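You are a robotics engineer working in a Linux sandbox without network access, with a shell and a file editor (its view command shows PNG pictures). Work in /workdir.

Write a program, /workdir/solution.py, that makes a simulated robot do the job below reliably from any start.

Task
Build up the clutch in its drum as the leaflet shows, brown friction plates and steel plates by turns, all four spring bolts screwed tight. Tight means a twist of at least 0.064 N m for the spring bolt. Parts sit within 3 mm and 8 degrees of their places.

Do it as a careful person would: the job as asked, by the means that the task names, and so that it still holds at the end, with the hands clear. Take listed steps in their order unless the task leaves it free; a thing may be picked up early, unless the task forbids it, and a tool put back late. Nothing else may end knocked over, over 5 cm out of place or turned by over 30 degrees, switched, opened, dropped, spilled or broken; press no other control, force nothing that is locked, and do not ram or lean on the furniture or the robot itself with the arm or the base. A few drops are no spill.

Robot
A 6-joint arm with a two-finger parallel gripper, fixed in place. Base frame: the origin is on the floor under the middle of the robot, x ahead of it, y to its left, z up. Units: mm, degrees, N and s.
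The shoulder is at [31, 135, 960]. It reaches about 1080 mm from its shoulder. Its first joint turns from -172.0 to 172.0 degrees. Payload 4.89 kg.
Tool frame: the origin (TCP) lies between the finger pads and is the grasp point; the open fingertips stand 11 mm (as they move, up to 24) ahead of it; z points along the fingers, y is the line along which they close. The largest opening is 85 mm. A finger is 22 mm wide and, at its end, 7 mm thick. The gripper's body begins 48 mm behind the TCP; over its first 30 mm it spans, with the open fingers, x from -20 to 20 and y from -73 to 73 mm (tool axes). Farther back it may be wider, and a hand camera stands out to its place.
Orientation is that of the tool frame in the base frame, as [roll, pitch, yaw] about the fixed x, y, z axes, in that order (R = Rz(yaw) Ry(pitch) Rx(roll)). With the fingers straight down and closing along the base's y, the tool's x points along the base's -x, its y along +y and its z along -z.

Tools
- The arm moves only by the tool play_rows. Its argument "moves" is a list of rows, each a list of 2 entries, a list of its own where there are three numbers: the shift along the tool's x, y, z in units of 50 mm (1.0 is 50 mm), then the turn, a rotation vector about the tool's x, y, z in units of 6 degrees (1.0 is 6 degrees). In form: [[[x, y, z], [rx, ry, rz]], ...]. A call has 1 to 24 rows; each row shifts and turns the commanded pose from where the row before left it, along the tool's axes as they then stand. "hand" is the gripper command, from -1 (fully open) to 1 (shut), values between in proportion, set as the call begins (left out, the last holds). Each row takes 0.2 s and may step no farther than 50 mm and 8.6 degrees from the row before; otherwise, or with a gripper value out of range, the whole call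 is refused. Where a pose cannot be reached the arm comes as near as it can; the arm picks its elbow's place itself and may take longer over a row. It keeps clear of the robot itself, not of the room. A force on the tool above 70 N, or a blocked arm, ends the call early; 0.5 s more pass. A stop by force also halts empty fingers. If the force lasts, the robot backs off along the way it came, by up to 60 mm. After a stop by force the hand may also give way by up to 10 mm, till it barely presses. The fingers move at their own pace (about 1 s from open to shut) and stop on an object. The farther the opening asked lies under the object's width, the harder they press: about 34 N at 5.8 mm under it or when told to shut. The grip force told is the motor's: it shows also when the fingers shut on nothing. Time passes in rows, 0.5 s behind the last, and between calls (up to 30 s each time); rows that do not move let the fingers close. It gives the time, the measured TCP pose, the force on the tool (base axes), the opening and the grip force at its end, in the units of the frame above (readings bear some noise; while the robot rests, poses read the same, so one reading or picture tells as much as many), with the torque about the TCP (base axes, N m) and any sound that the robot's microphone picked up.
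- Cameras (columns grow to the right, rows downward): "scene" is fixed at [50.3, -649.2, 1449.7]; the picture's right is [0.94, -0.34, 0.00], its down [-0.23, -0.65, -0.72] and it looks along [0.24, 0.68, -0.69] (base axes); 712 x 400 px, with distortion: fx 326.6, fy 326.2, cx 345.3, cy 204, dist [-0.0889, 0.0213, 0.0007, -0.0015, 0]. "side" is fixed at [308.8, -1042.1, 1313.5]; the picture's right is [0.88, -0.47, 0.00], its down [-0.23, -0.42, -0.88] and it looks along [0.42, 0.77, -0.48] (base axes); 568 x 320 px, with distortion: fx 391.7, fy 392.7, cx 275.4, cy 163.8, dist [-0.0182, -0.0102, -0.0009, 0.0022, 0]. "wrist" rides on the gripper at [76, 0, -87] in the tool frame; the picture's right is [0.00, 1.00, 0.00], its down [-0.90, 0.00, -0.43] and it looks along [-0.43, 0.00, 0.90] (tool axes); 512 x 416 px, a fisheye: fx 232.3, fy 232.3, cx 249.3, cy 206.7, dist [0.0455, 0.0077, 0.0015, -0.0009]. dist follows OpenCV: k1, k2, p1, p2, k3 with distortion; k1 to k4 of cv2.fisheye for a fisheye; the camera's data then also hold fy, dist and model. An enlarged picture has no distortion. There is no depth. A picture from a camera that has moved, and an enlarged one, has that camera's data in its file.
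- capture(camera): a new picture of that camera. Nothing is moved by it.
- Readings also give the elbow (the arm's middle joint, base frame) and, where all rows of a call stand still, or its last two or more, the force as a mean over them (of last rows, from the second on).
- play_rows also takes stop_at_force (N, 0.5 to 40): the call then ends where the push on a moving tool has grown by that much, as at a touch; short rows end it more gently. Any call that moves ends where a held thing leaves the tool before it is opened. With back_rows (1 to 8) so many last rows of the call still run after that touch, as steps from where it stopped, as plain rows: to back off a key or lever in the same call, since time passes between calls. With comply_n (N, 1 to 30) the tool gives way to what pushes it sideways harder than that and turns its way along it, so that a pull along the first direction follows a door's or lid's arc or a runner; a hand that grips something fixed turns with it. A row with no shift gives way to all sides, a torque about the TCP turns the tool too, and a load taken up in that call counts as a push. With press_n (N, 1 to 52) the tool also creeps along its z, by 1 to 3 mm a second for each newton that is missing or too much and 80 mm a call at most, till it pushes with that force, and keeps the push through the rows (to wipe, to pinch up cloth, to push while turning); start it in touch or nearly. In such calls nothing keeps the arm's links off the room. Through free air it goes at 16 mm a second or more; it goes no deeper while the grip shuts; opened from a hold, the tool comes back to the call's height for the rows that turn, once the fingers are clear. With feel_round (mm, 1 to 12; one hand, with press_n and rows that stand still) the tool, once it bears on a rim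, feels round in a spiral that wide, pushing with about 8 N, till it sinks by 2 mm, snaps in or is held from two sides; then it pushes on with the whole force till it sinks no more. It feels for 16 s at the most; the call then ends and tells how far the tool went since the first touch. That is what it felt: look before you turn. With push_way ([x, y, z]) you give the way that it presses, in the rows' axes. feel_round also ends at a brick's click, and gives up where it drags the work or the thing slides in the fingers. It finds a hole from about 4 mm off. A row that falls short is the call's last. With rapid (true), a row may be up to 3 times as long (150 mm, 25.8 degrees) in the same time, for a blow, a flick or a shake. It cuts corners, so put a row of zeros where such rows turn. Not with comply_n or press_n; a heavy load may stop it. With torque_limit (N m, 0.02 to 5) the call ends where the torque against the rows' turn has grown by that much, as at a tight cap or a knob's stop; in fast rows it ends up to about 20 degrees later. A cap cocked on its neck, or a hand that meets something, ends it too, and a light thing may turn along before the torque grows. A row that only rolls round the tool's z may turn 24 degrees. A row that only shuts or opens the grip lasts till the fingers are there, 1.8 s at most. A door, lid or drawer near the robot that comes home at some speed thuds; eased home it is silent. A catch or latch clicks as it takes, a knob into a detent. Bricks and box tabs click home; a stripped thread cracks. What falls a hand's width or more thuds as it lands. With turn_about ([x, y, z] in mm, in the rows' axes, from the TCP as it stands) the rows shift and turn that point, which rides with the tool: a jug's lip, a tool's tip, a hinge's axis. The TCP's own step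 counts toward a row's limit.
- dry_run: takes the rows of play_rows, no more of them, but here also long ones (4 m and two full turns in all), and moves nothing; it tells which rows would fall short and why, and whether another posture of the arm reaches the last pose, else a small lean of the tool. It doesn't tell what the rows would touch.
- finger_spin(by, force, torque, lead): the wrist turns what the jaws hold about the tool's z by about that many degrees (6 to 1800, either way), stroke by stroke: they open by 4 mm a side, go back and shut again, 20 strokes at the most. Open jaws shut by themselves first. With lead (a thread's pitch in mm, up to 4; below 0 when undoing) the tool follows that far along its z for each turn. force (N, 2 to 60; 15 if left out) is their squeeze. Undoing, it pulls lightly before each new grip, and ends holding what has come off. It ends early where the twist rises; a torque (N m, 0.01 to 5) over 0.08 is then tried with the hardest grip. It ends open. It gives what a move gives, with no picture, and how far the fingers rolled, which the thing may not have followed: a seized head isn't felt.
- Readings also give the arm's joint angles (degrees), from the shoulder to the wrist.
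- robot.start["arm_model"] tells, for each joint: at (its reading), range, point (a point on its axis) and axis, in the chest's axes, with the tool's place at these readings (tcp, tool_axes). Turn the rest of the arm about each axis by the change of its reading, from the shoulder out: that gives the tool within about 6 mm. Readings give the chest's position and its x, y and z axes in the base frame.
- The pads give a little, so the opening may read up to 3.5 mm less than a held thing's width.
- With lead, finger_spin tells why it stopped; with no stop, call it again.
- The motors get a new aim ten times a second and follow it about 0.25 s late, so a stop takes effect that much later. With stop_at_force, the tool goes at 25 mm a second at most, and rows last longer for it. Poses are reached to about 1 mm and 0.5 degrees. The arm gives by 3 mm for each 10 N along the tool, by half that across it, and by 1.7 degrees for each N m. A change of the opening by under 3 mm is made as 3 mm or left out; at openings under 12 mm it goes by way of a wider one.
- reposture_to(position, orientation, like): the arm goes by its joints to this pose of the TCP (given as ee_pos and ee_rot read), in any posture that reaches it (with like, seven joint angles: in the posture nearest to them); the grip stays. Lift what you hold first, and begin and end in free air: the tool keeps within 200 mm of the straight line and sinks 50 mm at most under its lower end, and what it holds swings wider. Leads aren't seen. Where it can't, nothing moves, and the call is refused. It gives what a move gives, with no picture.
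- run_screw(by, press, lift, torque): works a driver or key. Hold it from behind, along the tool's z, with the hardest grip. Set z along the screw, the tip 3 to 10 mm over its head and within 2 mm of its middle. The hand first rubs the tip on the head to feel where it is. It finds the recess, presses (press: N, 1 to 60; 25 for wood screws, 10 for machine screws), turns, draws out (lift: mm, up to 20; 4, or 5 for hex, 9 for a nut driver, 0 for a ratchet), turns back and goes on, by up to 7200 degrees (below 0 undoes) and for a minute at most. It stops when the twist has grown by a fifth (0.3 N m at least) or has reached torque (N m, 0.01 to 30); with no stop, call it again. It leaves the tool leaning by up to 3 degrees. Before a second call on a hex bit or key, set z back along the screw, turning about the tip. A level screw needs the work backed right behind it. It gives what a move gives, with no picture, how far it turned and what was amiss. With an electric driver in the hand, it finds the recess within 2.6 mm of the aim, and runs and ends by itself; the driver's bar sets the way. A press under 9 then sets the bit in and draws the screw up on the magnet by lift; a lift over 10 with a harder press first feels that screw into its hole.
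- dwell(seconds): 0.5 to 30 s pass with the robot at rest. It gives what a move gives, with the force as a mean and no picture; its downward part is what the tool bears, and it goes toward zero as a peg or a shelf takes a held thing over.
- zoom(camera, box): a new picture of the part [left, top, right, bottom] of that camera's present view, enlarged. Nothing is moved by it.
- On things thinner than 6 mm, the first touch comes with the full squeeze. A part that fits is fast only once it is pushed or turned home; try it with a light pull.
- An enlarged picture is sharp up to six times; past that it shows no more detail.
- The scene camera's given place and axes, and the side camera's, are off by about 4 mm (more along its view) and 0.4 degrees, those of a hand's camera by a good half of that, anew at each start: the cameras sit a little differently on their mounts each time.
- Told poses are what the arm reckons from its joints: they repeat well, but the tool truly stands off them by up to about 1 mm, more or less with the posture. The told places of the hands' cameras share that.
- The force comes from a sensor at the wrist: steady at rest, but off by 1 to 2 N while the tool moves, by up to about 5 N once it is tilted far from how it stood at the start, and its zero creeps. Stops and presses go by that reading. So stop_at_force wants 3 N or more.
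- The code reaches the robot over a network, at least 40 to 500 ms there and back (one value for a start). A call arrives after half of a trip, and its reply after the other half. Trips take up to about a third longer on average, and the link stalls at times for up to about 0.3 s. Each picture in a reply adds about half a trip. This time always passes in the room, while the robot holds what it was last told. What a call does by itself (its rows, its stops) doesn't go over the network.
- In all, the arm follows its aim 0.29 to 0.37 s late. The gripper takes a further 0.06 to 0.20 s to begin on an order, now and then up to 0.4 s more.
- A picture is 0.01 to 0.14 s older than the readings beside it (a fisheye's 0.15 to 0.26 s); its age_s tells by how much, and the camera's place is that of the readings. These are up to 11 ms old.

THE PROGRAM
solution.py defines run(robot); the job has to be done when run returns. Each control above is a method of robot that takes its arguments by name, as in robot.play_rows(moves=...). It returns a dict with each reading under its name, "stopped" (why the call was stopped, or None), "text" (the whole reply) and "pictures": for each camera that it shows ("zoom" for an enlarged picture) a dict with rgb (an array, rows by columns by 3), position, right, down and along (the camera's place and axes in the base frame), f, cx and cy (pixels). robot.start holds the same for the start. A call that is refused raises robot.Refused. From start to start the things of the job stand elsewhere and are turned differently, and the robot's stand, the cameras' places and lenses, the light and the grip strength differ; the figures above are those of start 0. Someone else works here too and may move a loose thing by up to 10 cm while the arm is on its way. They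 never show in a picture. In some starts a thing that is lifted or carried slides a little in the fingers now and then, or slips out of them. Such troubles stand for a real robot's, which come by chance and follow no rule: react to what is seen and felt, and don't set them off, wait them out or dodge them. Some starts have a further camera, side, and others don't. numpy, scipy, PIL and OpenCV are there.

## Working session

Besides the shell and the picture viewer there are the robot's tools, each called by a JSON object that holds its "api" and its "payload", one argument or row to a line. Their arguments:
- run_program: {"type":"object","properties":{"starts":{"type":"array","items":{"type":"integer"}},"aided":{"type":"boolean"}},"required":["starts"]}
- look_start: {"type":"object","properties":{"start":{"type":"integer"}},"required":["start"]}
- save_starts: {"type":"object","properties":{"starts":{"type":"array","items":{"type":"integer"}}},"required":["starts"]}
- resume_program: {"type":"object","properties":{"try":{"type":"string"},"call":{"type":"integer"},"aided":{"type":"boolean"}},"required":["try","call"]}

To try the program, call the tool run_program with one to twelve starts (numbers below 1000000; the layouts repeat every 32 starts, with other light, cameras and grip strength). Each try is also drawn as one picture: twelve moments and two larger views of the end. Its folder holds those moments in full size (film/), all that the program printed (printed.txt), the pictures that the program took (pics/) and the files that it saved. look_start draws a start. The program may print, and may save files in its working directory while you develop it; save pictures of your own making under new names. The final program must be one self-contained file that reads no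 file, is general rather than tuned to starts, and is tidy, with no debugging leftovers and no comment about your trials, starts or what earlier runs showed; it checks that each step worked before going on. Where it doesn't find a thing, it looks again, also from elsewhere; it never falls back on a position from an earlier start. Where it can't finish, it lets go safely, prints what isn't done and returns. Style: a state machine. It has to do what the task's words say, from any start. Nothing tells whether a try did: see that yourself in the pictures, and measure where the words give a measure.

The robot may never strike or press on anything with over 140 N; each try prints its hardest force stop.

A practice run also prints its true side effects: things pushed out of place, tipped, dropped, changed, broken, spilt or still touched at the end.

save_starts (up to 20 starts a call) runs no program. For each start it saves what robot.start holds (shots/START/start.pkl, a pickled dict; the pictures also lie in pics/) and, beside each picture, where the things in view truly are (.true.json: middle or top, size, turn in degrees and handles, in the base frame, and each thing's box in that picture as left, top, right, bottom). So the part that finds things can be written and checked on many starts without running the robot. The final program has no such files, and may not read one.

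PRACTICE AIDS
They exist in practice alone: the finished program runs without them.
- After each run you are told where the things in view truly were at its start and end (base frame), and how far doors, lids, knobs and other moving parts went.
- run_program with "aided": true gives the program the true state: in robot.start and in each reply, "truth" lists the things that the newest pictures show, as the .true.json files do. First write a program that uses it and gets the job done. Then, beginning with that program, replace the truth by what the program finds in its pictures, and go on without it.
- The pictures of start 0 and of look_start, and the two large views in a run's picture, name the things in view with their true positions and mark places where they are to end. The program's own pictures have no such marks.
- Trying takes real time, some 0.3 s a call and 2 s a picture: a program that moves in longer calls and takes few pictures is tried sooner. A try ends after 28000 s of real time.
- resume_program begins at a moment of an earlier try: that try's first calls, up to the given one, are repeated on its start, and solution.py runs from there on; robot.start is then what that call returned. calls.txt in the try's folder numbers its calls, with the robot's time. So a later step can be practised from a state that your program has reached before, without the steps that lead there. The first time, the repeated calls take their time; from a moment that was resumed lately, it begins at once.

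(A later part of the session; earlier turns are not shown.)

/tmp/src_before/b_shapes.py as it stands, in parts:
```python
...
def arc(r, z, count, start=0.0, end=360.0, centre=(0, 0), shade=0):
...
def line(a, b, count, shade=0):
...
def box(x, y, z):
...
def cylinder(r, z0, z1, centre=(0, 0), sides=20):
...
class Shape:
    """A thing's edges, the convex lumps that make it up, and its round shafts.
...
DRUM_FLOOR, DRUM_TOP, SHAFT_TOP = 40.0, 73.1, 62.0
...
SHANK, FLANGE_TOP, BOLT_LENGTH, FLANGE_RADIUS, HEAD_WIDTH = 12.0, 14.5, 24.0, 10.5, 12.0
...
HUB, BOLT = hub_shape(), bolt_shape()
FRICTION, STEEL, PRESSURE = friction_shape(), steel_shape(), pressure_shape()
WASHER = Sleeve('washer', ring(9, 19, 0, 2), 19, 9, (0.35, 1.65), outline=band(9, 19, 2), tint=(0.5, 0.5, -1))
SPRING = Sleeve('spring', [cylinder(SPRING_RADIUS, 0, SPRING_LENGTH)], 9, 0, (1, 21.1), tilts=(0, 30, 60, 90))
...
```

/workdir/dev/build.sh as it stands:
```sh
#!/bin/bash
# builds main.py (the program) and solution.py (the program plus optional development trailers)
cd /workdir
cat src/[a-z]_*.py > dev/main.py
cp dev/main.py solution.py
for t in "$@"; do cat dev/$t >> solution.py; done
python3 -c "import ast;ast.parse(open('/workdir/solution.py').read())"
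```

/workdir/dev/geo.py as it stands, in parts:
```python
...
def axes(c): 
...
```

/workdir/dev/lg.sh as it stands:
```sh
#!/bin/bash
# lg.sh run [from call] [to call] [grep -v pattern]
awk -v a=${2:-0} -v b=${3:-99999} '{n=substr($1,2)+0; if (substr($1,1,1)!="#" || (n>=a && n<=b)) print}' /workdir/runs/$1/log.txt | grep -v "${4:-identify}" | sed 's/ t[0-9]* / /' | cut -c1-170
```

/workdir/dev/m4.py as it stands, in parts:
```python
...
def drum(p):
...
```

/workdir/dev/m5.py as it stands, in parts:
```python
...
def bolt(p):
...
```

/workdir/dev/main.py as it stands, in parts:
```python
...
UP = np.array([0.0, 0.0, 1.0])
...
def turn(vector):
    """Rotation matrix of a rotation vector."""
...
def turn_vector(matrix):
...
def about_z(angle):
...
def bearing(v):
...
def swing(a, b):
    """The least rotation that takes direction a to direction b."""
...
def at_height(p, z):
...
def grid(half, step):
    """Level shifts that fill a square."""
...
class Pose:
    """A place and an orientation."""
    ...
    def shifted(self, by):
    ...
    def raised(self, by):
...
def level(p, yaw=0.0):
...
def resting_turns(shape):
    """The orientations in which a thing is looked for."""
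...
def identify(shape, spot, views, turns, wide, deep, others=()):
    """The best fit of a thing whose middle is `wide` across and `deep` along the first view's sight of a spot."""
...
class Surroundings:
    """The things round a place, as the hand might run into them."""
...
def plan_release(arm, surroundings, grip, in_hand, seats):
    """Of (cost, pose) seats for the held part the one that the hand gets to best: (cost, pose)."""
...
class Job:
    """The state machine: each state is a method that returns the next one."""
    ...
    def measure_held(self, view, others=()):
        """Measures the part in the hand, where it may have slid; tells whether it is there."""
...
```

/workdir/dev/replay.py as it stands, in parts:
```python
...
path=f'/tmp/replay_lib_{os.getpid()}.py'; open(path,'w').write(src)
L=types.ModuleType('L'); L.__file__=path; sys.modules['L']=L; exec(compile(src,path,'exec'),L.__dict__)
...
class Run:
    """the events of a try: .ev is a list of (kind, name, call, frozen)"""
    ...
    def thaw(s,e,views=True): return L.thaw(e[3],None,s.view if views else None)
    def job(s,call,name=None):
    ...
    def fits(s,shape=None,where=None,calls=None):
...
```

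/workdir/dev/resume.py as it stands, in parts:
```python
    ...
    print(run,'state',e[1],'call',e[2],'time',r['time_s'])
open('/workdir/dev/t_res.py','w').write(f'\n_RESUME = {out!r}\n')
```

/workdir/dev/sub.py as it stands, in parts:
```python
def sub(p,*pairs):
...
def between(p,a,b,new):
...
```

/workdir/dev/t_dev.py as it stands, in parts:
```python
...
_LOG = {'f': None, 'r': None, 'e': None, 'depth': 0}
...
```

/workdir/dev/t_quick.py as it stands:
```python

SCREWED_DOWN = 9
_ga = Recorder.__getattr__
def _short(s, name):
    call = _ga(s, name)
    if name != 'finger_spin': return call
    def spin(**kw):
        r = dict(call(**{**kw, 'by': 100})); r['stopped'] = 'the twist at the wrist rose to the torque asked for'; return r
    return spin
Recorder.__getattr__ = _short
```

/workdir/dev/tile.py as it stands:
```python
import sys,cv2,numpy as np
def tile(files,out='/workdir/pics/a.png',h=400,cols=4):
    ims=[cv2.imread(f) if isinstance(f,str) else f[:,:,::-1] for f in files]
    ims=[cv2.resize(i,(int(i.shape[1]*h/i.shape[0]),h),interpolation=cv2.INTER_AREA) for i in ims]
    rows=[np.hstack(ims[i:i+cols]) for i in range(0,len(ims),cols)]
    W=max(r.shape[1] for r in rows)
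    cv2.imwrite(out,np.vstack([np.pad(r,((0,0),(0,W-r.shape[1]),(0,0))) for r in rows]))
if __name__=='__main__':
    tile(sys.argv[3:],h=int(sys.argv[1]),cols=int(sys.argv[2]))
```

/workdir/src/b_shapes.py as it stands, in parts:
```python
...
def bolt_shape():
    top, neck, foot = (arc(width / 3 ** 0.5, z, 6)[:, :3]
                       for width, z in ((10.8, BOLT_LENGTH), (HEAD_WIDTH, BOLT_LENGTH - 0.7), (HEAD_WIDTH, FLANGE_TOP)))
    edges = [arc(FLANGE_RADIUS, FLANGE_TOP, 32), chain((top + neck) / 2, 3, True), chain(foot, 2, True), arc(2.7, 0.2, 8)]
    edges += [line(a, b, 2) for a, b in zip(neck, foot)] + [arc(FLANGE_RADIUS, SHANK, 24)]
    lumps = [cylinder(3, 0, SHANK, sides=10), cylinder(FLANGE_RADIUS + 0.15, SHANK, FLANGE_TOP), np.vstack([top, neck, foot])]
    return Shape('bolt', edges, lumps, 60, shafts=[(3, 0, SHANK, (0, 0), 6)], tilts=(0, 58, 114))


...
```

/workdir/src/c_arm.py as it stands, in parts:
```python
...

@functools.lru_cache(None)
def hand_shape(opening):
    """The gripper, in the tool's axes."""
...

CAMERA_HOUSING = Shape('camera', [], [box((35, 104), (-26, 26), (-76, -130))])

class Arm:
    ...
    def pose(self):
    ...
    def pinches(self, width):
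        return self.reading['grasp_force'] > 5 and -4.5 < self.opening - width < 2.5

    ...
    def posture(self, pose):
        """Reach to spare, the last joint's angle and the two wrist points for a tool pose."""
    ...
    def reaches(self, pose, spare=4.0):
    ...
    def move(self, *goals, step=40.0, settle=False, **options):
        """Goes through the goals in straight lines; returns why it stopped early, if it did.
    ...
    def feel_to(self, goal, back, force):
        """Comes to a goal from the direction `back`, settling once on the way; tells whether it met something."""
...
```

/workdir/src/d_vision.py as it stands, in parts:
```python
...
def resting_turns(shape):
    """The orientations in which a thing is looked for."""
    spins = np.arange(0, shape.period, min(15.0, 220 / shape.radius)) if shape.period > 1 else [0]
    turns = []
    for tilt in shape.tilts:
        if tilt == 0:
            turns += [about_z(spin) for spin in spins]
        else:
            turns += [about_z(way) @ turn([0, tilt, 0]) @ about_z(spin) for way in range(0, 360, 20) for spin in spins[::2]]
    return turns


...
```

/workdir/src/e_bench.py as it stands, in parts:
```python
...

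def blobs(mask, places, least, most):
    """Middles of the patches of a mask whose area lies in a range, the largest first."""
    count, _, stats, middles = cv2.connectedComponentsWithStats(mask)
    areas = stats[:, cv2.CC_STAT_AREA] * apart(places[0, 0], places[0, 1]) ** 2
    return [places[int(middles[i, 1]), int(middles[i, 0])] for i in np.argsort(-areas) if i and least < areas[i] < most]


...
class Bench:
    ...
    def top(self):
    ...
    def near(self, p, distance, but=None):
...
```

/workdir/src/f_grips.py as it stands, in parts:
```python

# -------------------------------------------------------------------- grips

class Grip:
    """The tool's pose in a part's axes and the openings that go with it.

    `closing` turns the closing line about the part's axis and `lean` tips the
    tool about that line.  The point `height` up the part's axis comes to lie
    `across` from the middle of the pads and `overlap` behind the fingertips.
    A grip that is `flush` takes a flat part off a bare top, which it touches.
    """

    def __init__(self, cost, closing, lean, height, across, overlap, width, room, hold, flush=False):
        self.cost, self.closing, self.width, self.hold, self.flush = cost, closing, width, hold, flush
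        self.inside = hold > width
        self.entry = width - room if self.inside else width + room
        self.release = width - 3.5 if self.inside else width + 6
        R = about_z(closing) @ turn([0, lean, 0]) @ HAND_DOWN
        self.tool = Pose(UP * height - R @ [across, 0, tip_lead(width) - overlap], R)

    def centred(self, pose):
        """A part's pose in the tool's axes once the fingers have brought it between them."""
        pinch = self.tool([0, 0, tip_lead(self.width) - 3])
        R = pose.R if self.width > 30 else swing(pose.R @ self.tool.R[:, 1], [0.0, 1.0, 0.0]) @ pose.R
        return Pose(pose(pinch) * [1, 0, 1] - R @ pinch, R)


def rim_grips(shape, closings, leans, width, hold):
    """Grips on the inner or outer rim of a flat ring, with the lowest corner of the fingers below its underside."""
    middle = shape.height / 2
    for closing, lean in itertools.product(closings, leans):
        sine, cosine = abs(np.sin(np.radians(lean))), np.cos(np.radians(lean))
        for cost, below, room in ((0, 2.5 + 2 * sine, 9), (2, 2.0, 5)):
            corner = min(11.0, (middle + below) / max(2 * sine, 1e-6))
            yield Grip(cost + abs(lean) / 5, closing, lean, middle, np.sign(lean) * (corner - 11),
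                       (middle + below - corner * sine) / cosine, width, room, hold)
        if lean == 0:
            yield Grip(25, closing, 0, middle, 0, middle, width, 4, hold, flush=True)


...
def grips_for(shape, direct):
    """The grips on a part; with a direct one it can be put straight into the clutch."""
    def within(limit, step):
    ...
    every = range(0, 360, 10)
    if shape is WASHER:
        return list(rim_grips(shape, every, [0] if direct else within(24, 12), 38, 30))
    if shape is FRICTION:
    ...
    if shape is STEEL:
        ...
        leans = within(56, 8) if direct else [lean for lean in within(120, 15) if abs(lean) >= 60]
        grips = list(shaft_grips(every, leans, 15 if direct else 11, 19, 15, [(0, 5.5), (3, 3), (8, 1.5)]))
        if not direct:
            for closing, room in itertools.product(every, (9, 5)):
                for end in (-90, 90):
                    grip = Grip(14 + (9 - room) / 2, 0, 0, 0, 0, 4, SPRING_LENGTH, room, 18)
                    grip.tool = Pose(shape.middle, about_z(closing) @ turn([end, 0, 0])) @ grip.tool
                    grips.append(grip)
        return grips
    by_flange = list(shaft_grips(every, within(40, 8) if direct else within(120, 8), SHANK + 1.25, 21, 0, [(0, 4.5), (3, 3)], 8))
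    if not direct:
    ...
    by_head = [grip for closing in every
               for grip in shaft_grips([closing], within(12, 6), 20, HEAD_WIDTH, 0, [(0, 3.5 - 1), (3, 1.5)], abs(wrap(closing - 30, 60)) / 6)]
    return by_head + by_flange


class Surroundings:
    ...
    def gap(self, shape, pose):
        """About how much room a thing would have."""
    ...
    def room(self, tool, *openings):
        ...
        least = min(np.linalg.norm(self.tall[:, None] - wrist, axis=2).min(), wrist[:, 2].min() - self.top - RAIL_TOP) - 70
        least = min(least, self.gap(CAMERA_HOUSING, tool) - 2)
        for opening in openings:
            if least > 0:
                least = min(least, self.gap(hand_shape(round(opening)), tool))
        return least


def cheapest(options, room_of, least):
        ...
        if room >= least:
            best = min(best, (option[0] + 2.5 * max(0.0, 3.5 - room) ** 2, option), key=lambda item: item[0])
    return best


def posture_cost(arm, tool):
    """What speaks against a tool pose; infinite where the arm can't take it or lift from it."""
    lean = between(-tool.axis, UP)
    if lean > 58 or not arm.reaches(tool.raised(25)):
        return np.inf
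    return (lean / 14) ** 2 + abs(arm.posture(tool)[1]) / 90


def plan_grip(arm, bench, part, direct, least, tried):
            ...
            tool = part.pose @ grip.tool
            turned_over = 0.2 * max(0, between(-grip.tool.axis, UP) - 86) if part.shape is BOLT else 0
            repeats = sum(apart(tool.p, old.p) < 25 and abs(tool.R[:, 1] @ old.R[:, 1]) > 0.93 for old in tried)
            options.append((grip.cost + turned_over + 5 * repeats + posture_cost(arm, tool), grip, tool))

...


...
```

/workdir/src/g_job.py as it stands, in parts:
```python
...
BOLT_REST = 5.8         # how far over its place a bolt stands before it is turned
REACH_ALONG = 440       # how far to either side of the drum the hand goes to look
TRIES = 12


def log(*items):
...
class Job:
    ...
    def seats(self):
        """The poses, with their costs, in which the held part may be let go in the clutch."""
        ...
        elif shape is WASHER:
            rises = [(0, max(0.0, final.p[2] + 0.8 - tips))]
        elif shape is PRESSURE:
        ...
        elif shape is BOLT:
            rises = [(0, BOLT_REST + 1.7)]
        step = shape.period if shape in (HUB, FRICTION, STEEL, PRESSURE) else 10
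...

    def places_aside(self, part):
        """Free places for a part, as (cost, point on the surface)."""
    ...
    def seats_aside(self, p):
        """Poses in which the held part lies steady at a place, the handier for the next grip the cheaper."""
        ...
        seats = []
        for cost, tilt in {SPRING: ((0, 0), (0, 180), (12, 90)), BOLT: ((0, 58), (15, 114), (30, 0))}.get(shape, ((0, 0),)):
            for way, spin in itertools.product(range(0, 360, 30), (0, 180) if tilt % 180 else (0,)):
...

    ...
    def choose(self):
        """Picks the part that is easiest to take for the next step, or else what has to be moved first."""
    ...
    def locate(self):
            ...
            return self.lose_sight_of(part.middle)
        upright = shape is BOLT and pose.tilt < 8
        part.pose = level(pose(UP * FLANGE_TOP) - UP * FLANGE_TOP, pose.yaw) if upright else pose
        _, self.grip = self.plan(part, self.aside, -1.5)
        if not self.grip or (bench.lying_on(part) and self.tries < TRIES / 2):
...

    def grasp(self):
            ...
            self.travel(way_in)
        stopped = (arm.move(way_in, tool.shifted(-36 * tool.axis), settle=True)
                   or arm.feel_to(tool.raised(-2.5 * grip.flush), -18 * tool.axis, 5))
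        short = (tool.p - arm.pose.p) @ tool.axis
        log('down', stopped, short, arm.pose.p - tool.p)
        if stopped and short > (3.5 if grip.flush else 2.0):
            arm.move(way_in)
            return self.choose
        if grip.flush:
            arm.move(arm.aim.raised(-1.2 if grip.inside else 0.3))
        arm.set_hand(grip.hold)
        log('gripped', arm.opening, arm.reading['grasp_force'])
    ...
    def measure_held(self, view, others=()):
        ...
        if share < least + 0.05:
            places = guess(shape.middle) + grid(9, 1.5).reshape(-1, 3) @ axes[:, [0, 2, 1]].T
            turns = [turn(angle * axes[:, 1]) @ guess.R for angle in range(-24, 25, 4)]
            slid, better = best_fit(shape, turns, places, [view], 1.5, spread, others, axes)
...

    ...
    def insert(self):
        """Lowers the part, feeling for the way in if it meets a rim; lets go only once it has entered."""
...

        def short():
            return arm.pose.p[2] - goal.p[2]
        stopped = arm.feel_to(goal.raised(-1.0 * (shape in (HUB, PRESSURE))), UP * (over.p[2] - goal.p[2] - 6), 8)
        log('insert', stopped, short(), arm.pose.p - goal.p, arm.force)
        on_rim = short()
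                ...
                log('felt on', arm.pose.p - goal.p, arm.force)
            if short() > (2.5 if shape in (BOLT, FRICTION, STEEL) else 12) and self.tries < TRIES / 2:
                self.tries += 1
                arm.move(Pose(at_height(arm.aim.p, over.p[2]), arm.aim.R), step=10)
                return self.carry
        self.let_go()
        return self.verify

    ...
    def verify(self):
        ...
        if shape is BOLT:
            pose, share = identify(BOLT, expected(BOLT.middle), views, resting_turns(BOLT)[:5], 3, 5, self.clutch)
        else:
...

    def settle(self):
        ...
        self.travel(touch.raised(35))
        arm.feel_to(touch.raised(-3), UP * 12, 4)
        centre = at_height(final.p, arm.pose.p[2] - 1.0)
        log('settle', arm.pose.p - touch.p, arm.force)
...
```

```bash
cd /workdir; cat dev/sub.py; cat > /tmp/e.py <<'E'
import sys; sys.path.insert(0,'/workdir/dev')
from sub import *
sub('b_shapes.py',
"""    lumps = [cylinder(3, 0, SHANK, sides=10), cylinder(FLANGE_RADIUS + 0.15, SHANK, FLANGE_TOP), np.vstack([top, neck, foot])]
    return Shape('bolt', edges, lumps, 60, shafts=[(3, 0, SHANK, (0, 0), 6)], tilts=(0, 58, 114))""",
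"""    shank = np.vstack([cylinder(3, 1.4, SHANK, sides=10), arc(1.8, 0, 10)[:, :3]])
    lumps = [shank, cylinder(FLANGE_RADIUS + 0.15, SHANK, FLANGE_TOP), np.vstack([top, neck, foot])]
    return Shape('bolt', edges, lumps, 60, shafts=[(3, 0, SHANK, (0, 0), 6)], tilts=(0, 54, 114, 180))""")
sub('d_vision.py',
"""        if tilt == 0:
            turns += [about_z(spin) for spin in spins]
""","""        if tilt % 180 == 0:
            turns += [about_z(spin) @ turn([0, tilt, 0]) for spin in spins]
""")
sub('f_grips.py',
"""# -------------------------------------------------------------------- grips

""","""# -------------------------------------------------------------------- grips

# The tilts at which a part may be set down, with what speaks against each.
SET_DOWN = {SPRING: ((0, 0), (0, 180), (12, 90)), BOLT: ((0, 54), (20, 114), (30, 0))}
MOST_LEAN = 58


""",
"""    A grip that is `flush` takes a flat part off a bare top, which it touches.
""","""    A grip that is `flush` takes a flat part off a bare top with the corners
    of the pads, which touch the top.
""",
"""        for cost, below, room in ((0, 2.5 + 2 * sine, 9), (2, 2.0, 5)):
            corner = min(11.0, (middle + below) / max(2 * sine, 1e-6))
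            yield Grip(cost + abs(lean) / 5, closing, lean, middle, np.sign(lean) * (corner - 11),
                       (middle + below - corner * sine) / cosine, width, room, hold)
        if lean == 0:
            yield Grip(25, closing, 0, middle, 0, middle, width, 4, hold, flush=True)
""","""        for cost, below, room in [(0, 2.5 + 2 * sine, 9), (2, 2.0, 5)] + [(20, 0, 5)] * (abs(lean) >= 16):
            corner = min(11.0, (middle + below) / max(2 * sine, 1e-6))
            yield Grip(cost + abs(lean) / 5, closing, lean, middle, np.sign(lean) * (corner - 11),
                       (middle + below - corner * sine) / cosine, width, room, hold, flush=below == 0)
""",
"""@functools.lru_cache(None)
def grips_for""","""def lean_cost(tool):
    lean = between(-tool.axis, UP)
    return (lean / 14) ** 2 if lean <= MOST_LEAN else np.inf


def room_cost(room):
    return 2.5 * max(0.0, 3.5 - room) ** 2


def set_down_cost(shape, grip):
    \"\"\"How awkward it is to set a part down from this grip, tipped about the closing line.\"\"\"
    costs = []
    for (cost, tilt), side in itertools.product(SET_DOWN[shape], (-1, 1)):
        part = Pose(R=turn(side * tilt * grip.tool.R[:, 1]))
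        tool = part @ grip.tool
        room = tool(hand_shape(round(grip.width)).corners)[:, 2].min() - part(shape.corners)[:, 2].min()
        costs.append(cost + lean_cost(tool) + room_cost(room) if room > 1.2 else np.inf)
    return min(costs)


@functools.lru_cache(None)
def grips_for""",
"[0] if direct else within(24, 12), 38, 30)","within(48, 8), 38, 30)",
"15 if direct else 11, 19, 15,","15 if direct else 11, 19, 13,",
"within(40, 8) if direct else within(120, 8), SHANK","within(40, 8) if direct else within(144, 6), SHANK",
"""    if not direct:
        return by_flange
""","""    if not direct:
        for grip in by_flange:
            grip.cost += set_down_cost(shape, grip)
        return [grip for grip in by_flange if grip.cost < np.inf]
""",
"[(0, 3.5 - 1), (3, 1.5)]","[(0, 2.5), (3, 1.5)]",
"self.gap(CAMERA_HOUSING, tool) - 2)","self.gap(CAMERA_HOUSING, tool))",
"            if least > 0:\n","            if least > -2:\n",
"option[0] + 2.5 * max(0.0, 3.5 - room) ** 2, option)","option[0] + room_cost(room), option)",
"""    lean = between(-tool.axis, UP)
    if lean > 58 or not arm.reaches(tool.raised(25)):
        return np.inf
    return (lean / 14) ** 2 + abs(arm.posture(tool)[1]) / 90
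""","""    if not arm.reaches(tool.raised(25)):
        return np.inf
    return lean_cost(tool) + abs(arm.posture(tool)[1]) / 90
""",
"""            turned_over = 0.2 * max(0, between(-grip.tool.axis, UP) - 86) if part.shape is BOLT else 0
""","",
"grip.cost + turned_over + 5","grip.cost + 5")
sub('c_arm.py',"box((35, 104), (-26, 26), (-76, -130))","box((35, 114), (-34, 34), (-68, -136))",
"self.reading['grasp_force'] > 5 and","self.reading['grasp_force'] > 2.5 and")
sub('g_job.py',
"""            rises = [(0, max(0.0, final.p[2] + 0.8 - tips))]""","""            rises = [(0, SHAFT_TOP - WASHER.height - DRUM_FLOOR)]""",
"""            rises = [(0, BOLT_REST + 1.7)]""","""            rises = [(0, BOLT_REST)]""",
"""{SPRING: ((0, 0), (0, 180), (12, 90)), BOLT: ((0, 58), (15, 114), (30, 0))}.get(shape, ((0, 0),))""","SET_DOWN.get(shape, ((0, 0),))",
"""        upright = shape is BOLT and pose.tilt < 8
        part.pose = level(pose(UP * FLANGE_TOP) - UP * FLANGE_TOP, pose.yaw) if upright else pose
""","""        part.pose = at_rest(pose) if shape is BOLT else pose
""",
"""arm.feel_to(tool.raised(-2.5 * grip.flush), -18 * tool.axis, 5))""","""arm.feel_to(tool.raised(-3.5 * grip.flush), -18 * tool.axis, 5))""",
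"""        if grip.flush:
            arm.move(arm.aim.raised(-1.2 if grip.inside else 0.3))
""","""        if grip.flush and grip.inside:
            arm.move(arm.aim.raised(-1.2))
""",
"""            places = guess(shape.middle) + grid(9, 1.5).reshape(-1, 3) @ axes[:, [0, 2, 1]].T
""","""            shifts = grid(9, 1.5).reshape(-1, 3) @ axes[:, [0, 2, 1]].T
            places = guess(shape.middle) + shifts[np.hypot(*shifts[:, :2].T) < (2.2 if slender else np.inf)]
""",
"""        stopped = arm.feel_to(goal.raised(-1.0 * (shape in (HUB, PRESSURE))), UP * (over.p[2] - goal.p[2] - 6), 8)
""","""        beyond = {HUB: 1.0, PRESSURE: 1.0, BOLT: 4.0}.get(shape, 0.0)
        stopped = arm.feel_to(goal.raised(-beyond), UP * (over.p[2] - goal.p[2] + beyond - 6), 8)
""",
"""            if short() > (2.5 if shape in (BOLT, FRICTION, STEEL) else 12) and self.tries < TRIES / 2:
                self.tries += 1
                arm.move(Pose(at_height(arm.aim.p, over.p[2]), arm.aim.R), step=10)
                return self.carry
""","""        entered = abs(short()) < 2.7 if shape is BOLT else short() < (2.5 if shape in (FRICTION, STEEL) else 12)
        if not entered and not arm.lost_load and self.tries < TRIES / 2:
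            self.tries += 1
            arm.move(Pose(at_height(arm.aim.p, over.p[2]), arm.aim.R), step=10)
            return self.carry
""",
"""        arm.feel_to(touch.raised(-3), UP * 12, 4)
""","""        height = part.pose.p[2] - final.p[2]
        arm.feel_to(touch.raised(-3 - height), UP * (12 + height), 4)
""")
sub('e_bench.py',
"""def blobs(""","""def at_rest(bolt):
    \"\"\"A bolt's pose with the nearest of the tilts at which it comes to rest, if one is near.\"\"\"
    tilt = min(BOLT.tilts, key=lambda tilt: abs(tilt - bolt.tilt))
    if abs(tilt - bolt.tilt) > (5 if tilt else 8):
        return bolt
    R = swing(bolt.axis, about_z(bearing(bolt.axis)) @ turn([0, tilt, 0]) @ UP) @ bolt.R
    return Pose(bolt(UP * FLANGE_TOP) - R @ UP * FLANGE_TOP, R)


def blobs(""")
E
python3 /tmp/e.py; dev/build.sh t_dev.py t_quick.py
```

```text
def sub(p,*pairs):
    p='/workdir/src/'+p; s=open(p).read()
    for a,b in zip(pairs[::2],pairs[1::2]):
        assert s.count(a)==1,(p,a,s.count(a))
        s=s.replace(a,b)
    open(p,'w').write(s)
def between(p,a,b,new):
    p='/workdir/src/'+p; s=open(p).read()
    assert s.count(a)==1,(a,s.count(a))
    i=s.index(a); j=s.index(b,i) if b else len(s)
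    open(p,'w').write(s[:i]+new+s[j:])
```

```bash
cd /workdir; sed -i 's/resting_turns(BOLT)\[:5\]/UPRIGHT/' src/g_job.py; python3 - <<'E'
import sys; sys.path.insert(0,'/workdir/dev')
from sub import *
sub('g_job.py',"TRIES = 12\n","TRIES = 12\nUPRIGHT = [about_z(spin) for spin in range(0, BOLT.period, 15)]\n")
E
cat > /tmp/b.py <<'E'
import sys,time; sys.path.insert(0,'/workdir/dev')
from replay import *
L._LOG['f']=sys.stdout
t=time.time(); print(len(L.grips_for(L.BOLT,False)),time.time()-t)
for run,c in (('020_start44',463),('020_start44',480),('020_start163',637),('020_start32',465),('020_start70',78),('020_start196',55),('020_start163',363),('020_start163',675)):
    R=Run(run); j=R.job(c,'choose'); t=time.time()
    if c==675:
        f=next(R.fits(where=['locate'],calls=[680])); p,s=L.identify(L.BOLT,f.pose(L.BOLT.middle),f.views,L.resting_turns(L.BOLT),9,8); print('upside',p.tilt,s)
        next(x for x in j.bench.loose if x.shape is L.BOLT).pose=L.at_rest(p)
    j.choose(); tool=j.part.pose@j.grip.tool
    print(run,'lean',round(L.between(-tool.axis,L.UP)),'cost',round(j.grip.cost,1),j.grip.flush,round(time.time()-t,1))
    j.in_hand=j.grip.tool.inv; j.bench.loose.remove(j.part)
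    if j.aside:
        for cost,p in sorted(j.places_aside(j.part),key=lambda x:x[0])[:3]:
            e,seat=L.plan_release(j.arm,L.Surroundings(j.arm,j.bench,p),j.grip,j.in_hand,j.seats_aside(p)); print('   ',round(cost+e,1),seat and (round(seat.tilt),round(L.between(-(seat@j.grip.tool).axis,L.UP))))
    else:
        e,seat=L.plan_release(j.arm,L.Surroundings(j.arm,j.bench,j.bench.drum.middle),j.grip,j.in_hand,j.seats()); print('   seat',e,seat and seat.p)
E
python3 /tmp/b.py | cut -c1-160
```

```text
20016 3.333284854888916
 choose <bolt [644.1 -232.7 750.1] y-8 t112.0> True 40.52
020_start44 lean 10 cost 37.6 False 2.9
    13.8 (54, 48)
    13.9 (54, 48)
    14.0 (54, 48)
 choose <bolt [647.0 -188.3 750.3] y72 t114.2> True 39.30
020_start44 lean 12 cost 37.6 False 1.0
    13.6 (54, 48)
    13.7 (54, 48)
    13.8 (54, 48)
 choose <bolt [736.0 -107.5 759.1] y-56 t113.5> True 49.20
020_start163 lean 7 cost 41.9 False 11.7
    21.7 (114, 6)
    21.8 (114, 6)
    21.9 (114, 6)
 choose <bolt [583.2 -317.0 749.9] y-171 t112.9> True 65.20
020_start32 lean 41 cost 25.2 False 20.3
    4.1 (54, 18)
    4.3 (54, 18)
    4.3 (54, 18)
 choose <washer [520.4 -245.9 740.6] y0 t1.8> False 34.91
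020_start70 lean 14 cost 23.2 True 3.5
   seat 1.3314364137836294 [ 770.5423355  -215.55047509  799.95505028]
 choose <washer [719.8 -349.2 780.4] y0 t0.3> False 40.13
020_start196 lean 40 cost 28.0 True 8.0
   seat 8.694843423641425 [ 709.39150397 -377.24290387  799.47049973]
 choose <spring [769.7 -4.9 747.7] y179 t87.8> False 26.27
020_start163 lean 32 cost 20.9 False 4.9
   seat 19.50168672073201 [888.22588692 -85.0804201  818.03965066]
upside 179.4966651038723 0.8571428571428571
 choose <bolt [699.9 6.5 752.1] y-37 t180.0> True 63.13
020_start163 lean 54 cost 48.0 False 8.5
    23.4 (114, 12)
    23.4 (114, 12)
    23.5 (114, 12)
```

```bash
cd /workdir; cat > /tmp/c.py <<'E'
import sys,time; sys.path.insert(0,'/workdir/dev')
from replay import *
L._LOG['f']=sys.stdout
for run in sys.argv[1:]:
    R=Run(run)
    for e in R.ev:
        if e[0]=='state' and e[1]=='align':
            j=R.thaw(e)
            if j.part.shape is L.BOLT:
                f=next(R.fits(where=['measure_held'],calls=[e[2]+1]))
                if f.share<0.5:
                    print(run,e[2]); j.measure_held(f.views[0],j.clutch)
E
python3 /tmp/c.py 020_start32 020_start44 020_start37 020_start41 020_start72 020_start106 020_start107 020_start141 020_start142 020_start163 | cut -c1-100 | paste - - - | cut -c1-200
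```

```text
020_start32 496	 held bolt [0.4 -0.1 0.0] [-0.0 2.2 5.6] 0.34	 slid [-1.1 -0.6 2.2] [-0.0 2.8 3.3] 0.42
020_start44 441	 held bolt [-0.9 0.8 -0.5] [0.0 0.0 3.7] 0.47	020_start44 574
 held bolt [-1.3 0.4 -0.7] [0.0 0.5 -0.8] 0.23	 slid [-2.1 1.1 -1.7] [0.0 -0.4 0.8] 0.67	
```

```bash
cd /workdir; cat > dev/t_stop.py <<'E'

_choose = Job.choose
def _until(self):
    self.__dict__.setdefault('first', len(self.bench.fitted))
    if len(self.bench.fitted) >= self.first + 2: return None
    return _choose(self)
Job.choose = _until
E
python3 dev/resume.py 020_start70:78:choose 020_start196:55:choose 020_start163:637:choose 020_start163:675:choose 020_start32:465:choose; dev/build.sh t_dev.py t_quick.py t_res.py t_stop.py
```

```text
020_start70 state choose call 78 time 152.4
020_start196 state choose call 55 time 129.3
020_start163 state choose call 637 time 1612.6
020_start163 state choose call 675 time 1705.1
020_start32 state choose call 465 time 1207.2
```

{"api": "resume_program", "payload": {
  "try": "020_start70",
  "call": 78
}}

```text
start 70: the program ran to its end; ended at 372 s after 96 calls; force stops 0; side effects: none; picture: runs/025_start70/film.png
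truly, at the start (base frame, mm): bronze thrust washer middle [560.0, -236.0, 758.0], turned -90.0 degrees; clutch hub middle [599.0, -141.0, 765.0], turned -89.0 degrees; brown friction plate middle [662.0, 171.0, 759.0], turned -92.0 degrees; steel plate middle [794.0, -456.0, 758.0], turned -81.0 degrees; brown friction plate middle [656.0, 21.0, 759.0], turned -82.0 degrees; steel plate middle [799.0, -606.0, 758.0], turned -67.0 degrees; brown friction plate middle [822.0, 164.0, 759.0], turned -72.0 degrees; steel plate middle [639.0, -611.0, 758.0], turned -53.0 degrees; brown friction plate middle [816.0, 15.0, 759.0], turned -62.0 degrees; pressure plate middle [713.0, -543.0, 769.0], turned 17.0 degrees; blue clutch spring middle [679.0, -249.0, 755.0], turned 75.0 degrees; blue clutch spring middle [650.0, -281.0, 760.0], turned -90.0 degrees; blue clutch spring middle [650.0, -326.0, 760.0], turned -90.0 degrees; blue clutch spring middle [605.0, -326.0, 760.0], turned -90.0 degrees; spring bolt middle [605.0, -236.0, 765.0], turned -90.0 degrees; spring bolt middle [605.0, -281.0, 765.0], turned -90.0 degrees
truly, at the end (base frame, mm): bronze thrust washer middle [519.0, -254.0, 741.0], turned -63.0 degrees; clutch hub middle [599.0, -141.0, 765.0], turned -89.0 degrees; brown friction plate middle [662.0, 171.0, 759.0], turned -92.0 degrees; steel plate middle [794.0, -456.0, 758.0], turned -81.0 degrees; brown friction plate middle [656.0, 21.0, 759.0], turned -82.0 degrees; steel plate middle [799.0, -606.0, 758.0], turned -67.0 degrees; brown friction plate middle [822.0, 164.0, 759.0], turned -72.0 degrees; steel plate middle [639.0, -611.0, 758.0], turned -53.0 degrees; brown friction plate middle [816.0, 15.0, 759.0], turned -62.0 degrees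; pressure plate middle [713.0, -543.0, 769.0], turned 17.0 degrees; blue clutch spring middle [679.0, -249.0, 755.0], turned 75.0 degrees; blue clutch spring middle [650.0, -281.0, 760.0], turned -90.0 degrees; blue clutch spring middle [650.0, -326.0, 760.0], turned -90.0 degrees; blue clutch spring middle [605.0, -326.0, 760.0], turned -90.0 degrees; spring bolt middle [605.0, -236.0, 765.0], turned -90.0 degrees; spring bolt middle [605.0, -281.0, 765.0], turned -90.0 degrees
Not finished: the washer could not be fitted. Still to be fitted: washer, hub, friction plate, steel plate, friction plate, steel plate, friction plate, steel plate, friction plate, pressure plate, spring, spring, spring, spring, bolt, bolt, bolt, bolt.
```

{"api": "resume_program", "payload": {
  "try": "020_start196",
  "call": 55
}}

```text
start 196: the program ran to its end; ended at 288 s after 62 calls; force stops 0; side effects: none; picture: runs/026_start196/film.png
truly, at the start (base frame, mm): bronze thrust washer middle [547.0, -245.0, 758.0], turned -135.0 degrees; clutch hub middle [656.0, -204.0, 765.0], turned -134.0 degrees; brown friction plate middle [895.0, -1.0, 759.0], turned -138.0 degrees; steel plate middle [541.0, -583.0, 758.0], turned -133.0 degrees; brown friction plate middle [784.0, -101.0, 759.0], turned -128.0 degrees; steel plate middle [425.0, -678.0, 758.0], turned -119.0 degrees; brown friction plate middle [1002.0, -120.0, 759.0], turned -118.0 degrees; steel plate middle [323.0, -555.0, 758.0], turned -105.0 degrees; brown friction plate middle [891.0, -220.0, 759.0], turned -108.0 degrees; pressure plate middle [405.0, -474.0, 767.0], turned 1.0 degrees; blue clutch spring middle [611.0, -308.0, 760.0], turned -135.0 degrees; blue clutch spring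 middle [618.0, -383.0, 759.0], turned -177.0 degrees; blue clutch spring middle [666.0, -449.0, 759.0], turned -29.0 degrees; blue clutch spring middle [516.0, -340.0, 760.0], turned -135.0 degrees; spring bolt middle [579.0, -276.0, 765.0], turned -135.0 degrees; spring bolt middle [547.0, -308.0, 765.0], turned -135.0 degrees
truly, at the end (base frame, mm): bronze thrust washer middle [711.0, -378.0, 781.0], turned -93.0 degrees; clutch hub middle [711.0, -378.0, 807.0], turned -135.0 degrees; brown friction plate middle [895.0, -1.0, 759.0], turned -138.0 degrees; steel plate middle [541.0, -583.0, 758.0], turned -133.0 degrees; brown friction plate middle [784.0, -101.0, 759.0], turned -128.0 degrees; steel plate middle [425.0, -678.0, 758.0], turned -119.0 degrees; brown friction plate middle [1002.0, -120.0, 759.0], turned -118.0 degrees; steel plate middle [323.0, -555.0, 758.0], turned -105.0 degrees; brown friction plate middle [891.0, -220.0, 759.0], turned -108.0 degrees; pressure plate middle [405.0, -474.0, 767.0], turned 1.0 degrees; blue clutch spring middle [611.0, -308.0, 760.0], turned -135.0 degrees; blue clutch spring middle [618.0, -383.0, 759.0], turned -177.0 degrees; blue clutch spring middle [666.0, -449.0, 759.0], turned -29.0 degrees; blue clutch spring middle [516.0, -340.0, 760.0], turned -135.0 degrees; spring bolt middle [579.0, -276.0, 765.0], turned -135.0 degrees; spring bolt middle [547.0, -308.0, 765.0], turned -135.0 degrees
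```

{"api": "resume_program", "payload": {
  "try": "020_start163",
  "call": 675
}}

```text
start 163: the program ran to its end; ended at 1918 s after 85 calls; force stops 0; side effects: none; picture: runs/027_start163/film.png
truly, at the start (base frame, mm): bronze thrust washer middle [656.0, -89.0, 758.0], turned -89.0 degrees; clutch hub middle [700.0, 13.0, 765.0], turned -90.0 degrees; brown friction plate middle [743.0, 357.0, 759.0], turned -93.0 degrees; steel plate middle [861.0, -306.0, 758.0], turned -76.0 degrees; brown friction plate middle [735.0, 207.0, 759.0], turned -83.0 degrees; steel plate middle [879.0, -455.0, 758.0], turned -62.0 degrees; brown friction plate middle [903.0, 349.0, 759.0], turned -73.0 degrees; steel plate middle [720.0, -474.0, 758.0], turned -48.0 degrees; brown friction plate middle [895.0, 199.0, 759.0], turned -63.0 degrees; pressure plate middle [790.0, -333.0, 767.0], turned -154.0 degrees; blue clutch spring middle [769.0, -4.0, 749.0], turned 87.0 degrees; blue clutch spring middle [747.0, -132.0, 760.0], turned -89.0 degrees; blue clutch spring middle [866.0, -182.0, 751.0], turned 119.0 degrees; blue clutch spring middle [661.0, -156.0, 760.0], turned -54.0 degrees; spring bolt middle [728.0, -73.0, 761.0], turned -169.0 degrees; spring bolt middle [702.0, -133.0, 765.0], turned -89.0 degrees
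truly, at the end (base frame, mm): bronze thrust washer middle [870.0, -65.0, 781.0], turned -48.0 degrees; clutch hub middle [870.0, -65.0, 807.0], turned -90.0 degrees; brown friction plate middle [870.0, -65.0, 804.0], turned -120.0 degrees; steel plate middle [870.0, -65.0, 801.0], turned -90.0 degrees; brown friction plate middle [870.0, -65.0, 793.0], turned -90.0 degrees; steel plate middle [870.0, -65.0, 790.0], turned -60.0 degrees; brown friction plate middle [870.0, -65.0, 799.0], turned -90.0 degrees; steel plate middle [870.0, -65.0, 796.0], turned -60.0 degrees; brown friction plate middle [870.0, -65.0, 788.0], turned -90.0 degrees; pressure plate middle [871.0, -66.0, 816.0], turned -91.0 degrees; blue clutch spring middle [889.0, -84.0, 821.0], turned 24.0 degrees; blue clutch spring middle [852.0, -47.0, 821.0], turned -96.0 degrees; blue clutch spring middle [889.0, -47.0, 821.0], turned -162.0 degrees; blue clutch spring middle [852.0, -83.0, 821.0], turned 63.0 degrees; spring bolt middle [888.0, -84.0, 839.0], turned -32.0 degrees; spring bolt middle [852.0, -47.0, 839.0], turned 157.0 degrees
The clutch is built up and its four bolts are tight.
```

```bash
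cd /workdir; dev/lg.sh 025_start70 0 40 | cut -c1-120; dev/lg.sh 026_start196 0 45| cut -c1-120; dev/lg.sh 027_start163 | cut -c1-120
```

```text
#0 choose <washer [520.4 -245.9 740.6] y0 t1.8> False 34.91
#3 locate <washer [521.2 -249.3 741.2] y0 t1.1> [0.7 -3.4 0.6] 0.94
#3 grasp lean 14.97 entry 43 cost 23.20 flush
#8 down True -0.28 [0.9 -1.2 -0.6]
#9 STOPPED stopped in row 1: the held thing left the tool; the commanded pose is now the measured one
#9 gripped 30.00 0.00
#11 choose <washer [521.2 -249.3 741.2] y0 t1.1> False 34.87
#14 locate <washer [520.5 -250.5 741.7] y0 t1.0> [-0.6 -1.1 0.5] 1.00
#14 grasp lean 15.05 entry 43 cost 23.20 flush
#18 down True -0.86 [1.2 0.2 -1.2]
#19 gripped 30.00 0.30
#21 choose <washer [520.5 -250.5 741.7] y0 t1.0> False 39.05
#24 locate <washer [520.3 -251.2 741.2] y0 t0.5> [-0.3 -0.7 -0.5] 1.00
#24 grasp lean 15.56 entry 43 cost 23.20 flush
#28 down True -0.39 [1.3 -0.1 -0.8]
#29 gripped 30.30 1.80
#31 choose <washer [520.3 -251.2 741.2] y0 t0.5> False 39.96
#34 locate <washer [519.8 -251.4 741.6] y0 t0.5> [-0.5 -0.3 0.4] 1.00
#34 grasp lean 15.51 entry 43 cost 23.20 flush
#38 down True -1.12 [0.1 0.2 -1.2]
#39 gripped 30.00 0.10
#0 choose <washer [719.8 -349.2 780.4] y0 t0.3> False 40.13
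#4 locate <washer [719.9 -349.5 780.6] y-0 t0.6> [0.1 -0.3 0.3] 1.00
#4 grasp lean 32.55 entry 43 cost 26.40 flush
#8 down True 0.68 [-0.2 -2.3 -0.6]
#9 STOPPED stopped in row 1: the held thing left the tool; the commanded pose is now the measured one
#9 gripped 31.00 0.00
#11 choose <washer [719.9 -349.5 780.6] y-0 t0.6> False 44.10
#14 locate <washer [719.4 -349.1 780.9] y-0 t0.8> [-0.4 0.4 0.3] 1.00
#14 grasp lean 32.77 entry 43 cost 26.40 flush
#18 down True 0.32 [-0.6 -1.8 -0.8]
#19 gripped 35.30 18.60
#20 carry 5.71 [709.4 -377.2 799.5]
#22 held washer [0.1 0.6 0.4] [-0.0 -0.5 -0.1] 0.98
#22 place [0.5 -0.1 0.4] 0.90
#24 insert False -0.18 [-1.0 -0.4 -0.2] [0.5 -0.2 0.5]
#31 verify washer [0.3 0.5 1.5] 3.28 -0.00 0.99
#31 verify wide [0.3 0.5 1.5] 4.00 -125.03 0.98
#35 settle [1.0 0.2 0.3] [0.0 0.1 0.3]
#36 settled [1.0 -1.1 -0.9] [0.1 -0.3 -0.2]
#42 verify washer [0.3 0.2 0.4] 1.27 0.00 1.00
#42 choose <hub [654.8 -203.6 764.1] y46 t0.1> False 0.36
#45 locate <hub [655.3 -203.7 764.7] y46 t0.1> [0.5 -0.1 0.6] 0.95
#45 grasp lean 0.07 entry 72.60 cost 0.00 
#0 choose <bolt [700.0 6.6 749.9] y24 t14.2> False 1.10
#5 locate <bolt [700.1 6.6 749.0] y32 t7.4> [0.1 -0.0 -0.9] 0.45
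#5 again <bolt [699.8 6.5 752.3] y28 t179.3> 0.84
#5 choose <bolt [699.8 6.5 752.3] y-15 t180.0> True 62.33
#10 locate <bolt [699.7 6.5 752.1] y43 t179.8> [-0.2 0.0 -0.2] 0.77
#10 grasp lean 54.00 entry 30 cost 48.05 
#15 down False 0.19 [0.7 0.4 0.4]
#16 gripped 20.90 21.70
#17 aside 25.35 P[700.5 2.8 755.8][-1.0 -150.6 97.8]
#22 choose <bolt [700.4 -8.6 751.9] y179 t114.1> True 41.88
#27 locate <bolt [700.4 -8.7 750.3] y-172 t112.5> [0.1 -0.1 -1.5] 0.22
#27 again <bolt [701.7 -15.2 748.3] y161 t176.0> 0.25
#32 choose <bolt [704.2 -9.4 746.9] y-101 t104.2> True 44.81
#37 locate <bolt [703.9 -9.4 750.8] y-100 t113.3> [-0.4 -0.0 3.9] 0.54
#37 again <bolt [703.9 -9.4 750.8] y-100 t113.3> 0.54
#37 grasp lean 12.00 entry 30 cost 37.62 
#42 down False 0.20 [-0.1 -0.1 0.2]
#43 gripped 20.90 21.60
#44 aside 12.98 P[700.6 2.1 741.5][-42.6 41.8 83.6]
#50 choose <bolt [700.2 11.9 749.5] y91 t54.2> False 15.96
#55 locate <bolt [701.0 11.3 748.1] y94 t53.6> [0.9 -0.6 -1.4] 0.70
#55 grasp lean 42.73 entry 21.00 cost 5.73 
#59 down False 0.37 [0.2 0.7 -0.1]
#60 gripped 12.40 21.90
#61 carry 0.77 [888.2 -85.1 826.8]
#63 held bolt [-1.3 -0.8 -0.8] [-0.0 -1.0 -4.1] 0.64
#63 place [0.1 -0.3 0.0] 0.77
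#65 insert False -0.04 [0.1 -0.3 -0.0] [2.1 -2.3 7.5]
#72 verify bolt [0.0 -0.6 0.2] 1.80 8.39 0.76
#76 on head False [0.1 0.6 0.2]
#77 spin TWIST 100.00 [-0.1 0.3 0.1]
#84 screwed [0.2 -0.2 5.3] 1.54 0.76
#84 hub -0.27 0.00
#85 cpu 35.27
```

```bash
cd /workdir; cat > /tmp/e.py <<'E'
import sys; sys.path.insert(0,'/workdir/dev')
from sub import *
between('e_bench.py','def at_rest(bolt):','def blobs(','''def at_rest(shape, pose):
    """A measured pose with the tilt at which the thing lies on a level top, if it is near that."""
    tilts, tolerance = {BOLT: (BOLT.tilts, 7), SPRING: ((90,), 7), WASHER: ((0,), 3)}.get(shape, ((0,), 1))
    tilt = min(tilts, key=lambda tilt: abs(tilt - pose.tilt))
    if abs(tilt - pose.tilt) > tolerance:
        return pose
    R = swing(pose.axis, about_z(bearing(pose.axis)) @ turn([0, tilt, 0]) @ UP) @ pose.R
    return Pose(pose(shape.middle) - R @ shape.middle, R)


''')
sub('f_grips.py',"(abs(lean) >= 16)","(abs(lean) >= 24)")
sub('g_job.py',"at_rest(pose) if shape is BOLT else pose","at_rest(shape, pose)",
"""        stopped = (arm.move(way_in, tool.shifted(-36 * tool.axis), settle=True)
                   or arm.feel_to(tool.raised(-3.5 * grip.flush), -18 * tool.axis, 5))
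""","""        stopped = (arm.move(way_in, tool.shifted(-36 * tool.axis), settle=True)
                   or arm.feel_to(tool.raised(3.5 * grip.flush), -18 * tool.axis, 5))
""",
"""        if stopped and short > (3.5 if grip.flush else 2.0):
""","""        if stopped and short > 2.0 + 3.5 * grip.flush:
""",
"""        if grip.flush and grip.inside:
            arm.move(arm.aim.raised(-1.2))
""","""        if grip.flush:
            arm.move(tool.raised(-4), step=1, stop_at_force=3)
            arm.move(arm.aim.raised(-2.5 if grip.inside else -1.0))
            log('flush', arm.pose.p - tool.p, turn_vector(arm.pose.R @ tool.R.T) @ tool.R, arm.force, np.array(arm.reading['ft_torque']) * 10)
""")
E
python3 /tmp/e.py; python3 dev/resume.py 020_start70:78:choose 020_start196:55:choose; dev/build.sh t_dev.py t_quick.py t_res.py t_stop.py
```

```text
020_start70 state choose call 78 time 152.4
020_start196 state choose call 55 time 129.3
```

{"api": "resume_program", "payload": {
  "try": "020_start70",
  "call": 78
}}

```text
start 70: the program ran to its end; ended at 391 s after 119 calls; force stops 0; side effects: none; picture: runs/028_start70/film.png
truly, at the start (base frame, mm): bronze thrust washer middle [560.0, -236.0, 758.0], turned -90.0 degrees; clutch hub middle [599.0, -141.0, 765.0], turned -89.0 degrees; brown friction plate middle [662.0, 171.0, 759.0], turned -92.0 degrees; steel plate middle [794.0, -456.0, 758.0], turned -81.0 degrees; brown friction plate middle [656.0, 21.0, 759.0], turned -82.0 degrees; steel plate middle [799.0, -606.0, 758.0], turned -67.0 degrees; brown friction plate middle [822.0, 164.0, 759.0], turned -72.0 degrees; steel plate middle [639.0, -611.0, 758.0], turned -53.0 degrees; brown friction plate middle [816.0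, 15.0, 759.0], turned -62.0 degrees; pressure plate middle [713.0, -543.0, 769.0], turned 17.0 degrees; blue clutch spring middle [679.0, -249.0, 755.0], turned 75.0 degrees; blue clutch spring middle [650.0, -281.0, 760.0], turned -90.0 degrees; blue clutch spring middle [650.0, -326.0, 760.0], turned -90.0 degrees; blue clutch spring middle [605.0, -326.0, 760.0], turned -90.0 degrees; spring bolt middle [605.0, -236.0, 765.0], turned -90.0 degrees; spring bolt middle [605.0, -281.0, 765.0], turned -90.0 degrees
truly, at the end (base frame, mm): bronze thrust washer middle [770.0, -215.0, 781.0], turned -102.0 degrees; clutch hub middle [770.0, -215.0, 807.0], turned -91.0 degrees; brown friction plate middle [662.0, 171.0, 759.0], turned -92.0 degrees; steel plate middle [794.0, -456.0, 758.0], turned -81.0 degrees; brown friction plate middle [656.0, 21.0, 759.0], turned -82.0 degrees; steel plate middle [799.0, -606.0, 758.0], turned -67.0 degrees; brown friction plate middle [822.0, 164.0, 759.0], turned -72.0 degrees; steel plate middle [639.0, -611.0, 758.0], turned -53.0 degrees; brown friction plate middle [816.0, 15.0, 759.0], turned -62.0 degrees; pressure plate middle [713.0, -543.0, 769.0], turned 17.0 degrees; blue clutch spring middle [679.0, -249.0, 755.0], turned 75.0 degrees; blue clutch spring middle [650.0, -281.0, 760.0], turned -90.0 degrees; blue clutch spring middle [650.0, -326.0, 760.0], turned -90.0 degrees; blue clutch spring middle [605.0, -326.0, 760.0], turned -90.0 degrees; spring bolt middle [605.0, -236.0, 765.0], turned -90.0 degrees; spring bolt middle [605.0, -281.0, 765.0], turned -90.0 degrees
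```

```bash
cd /workdir; dev/lg.sh 028_start70 0 50 | cut -c1-120
```

```text
#0 choose <washer [520.4 -245.9 740.6] y0 t1.8> False 37.99
#3 locate <washer [521.1 -249.4 741.4] y0 t1.7> [0.7 -3.5 0.8] 0.94
#3 grasp lean 24.00 entry 43 cost 24.80 flush
#8 down False 2.85 [-0.6 0.3 3.4]
#10 flush [-0.5 0.5 -1.0] [0.1 0.2 -0.1] [-0.6 0.3 4.0] [-0.6 -0.3 0.2]
#11 gripped 29.10 2.20
#13 choose <washer [521.1 -249.4 741.4] y0 t0.0> False 42.94
#16 locate <washer [520.5 -250.4 741.9] y0 t0.0> [-0.7 -1.1 0.5] 1.00
#16 grasp lean 24.00 entry 43 cost 24.80 flush
#21 down False 3.27 [0.1 0.3 3.5]
#23 flush [-0.0 0.5 -1.6] [0.1 -0.2 -0.1] [0.5 0.3 3.1] [-0.5 1.7 0.1]
#24 gripped 35.70 17.90
#25 STOPPED stopped in row 3: the held thing left the tool; the commanded pose is now the measured one
#25 dropped stopped in row 3: the held thing left the tool; the commanded pose is now the measured one P[521.0 -250.1 78
#33 choose <washer [520.5 -251.7 743.1] y-0 t2.8> False 40.25
#36 locate <washer [520.9 -251.4 741.6] y0 t2.7> [0.4 0.2 -1.5] 0.97
#36 grasp lean 24.00 entry 43 cost 24.80 flush
#40 down False 3.41 [0.1 0.2 3.7]
#42 flush [0.2 0.1 -1.1] [0.0 0.4 -0.1] [-0.1 0.4 4.2] [-0.7 0.1 0.2]
#43 STOPPED stopped in row 1: the held thing left the tool; the commanded pose is now the measured one
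#43 gripped 30.30 0.10
#45 choose <washer [520.9 -251.4 741.6] y0 t0.0> False 47.94
#48 locate <washer [520.4 -252.2 741.8] y0 t0.0> [-0.5 -0.7 0.3] 1.00
#48 grasp lean 24.00 entry 43 cost 24.80 flush
```

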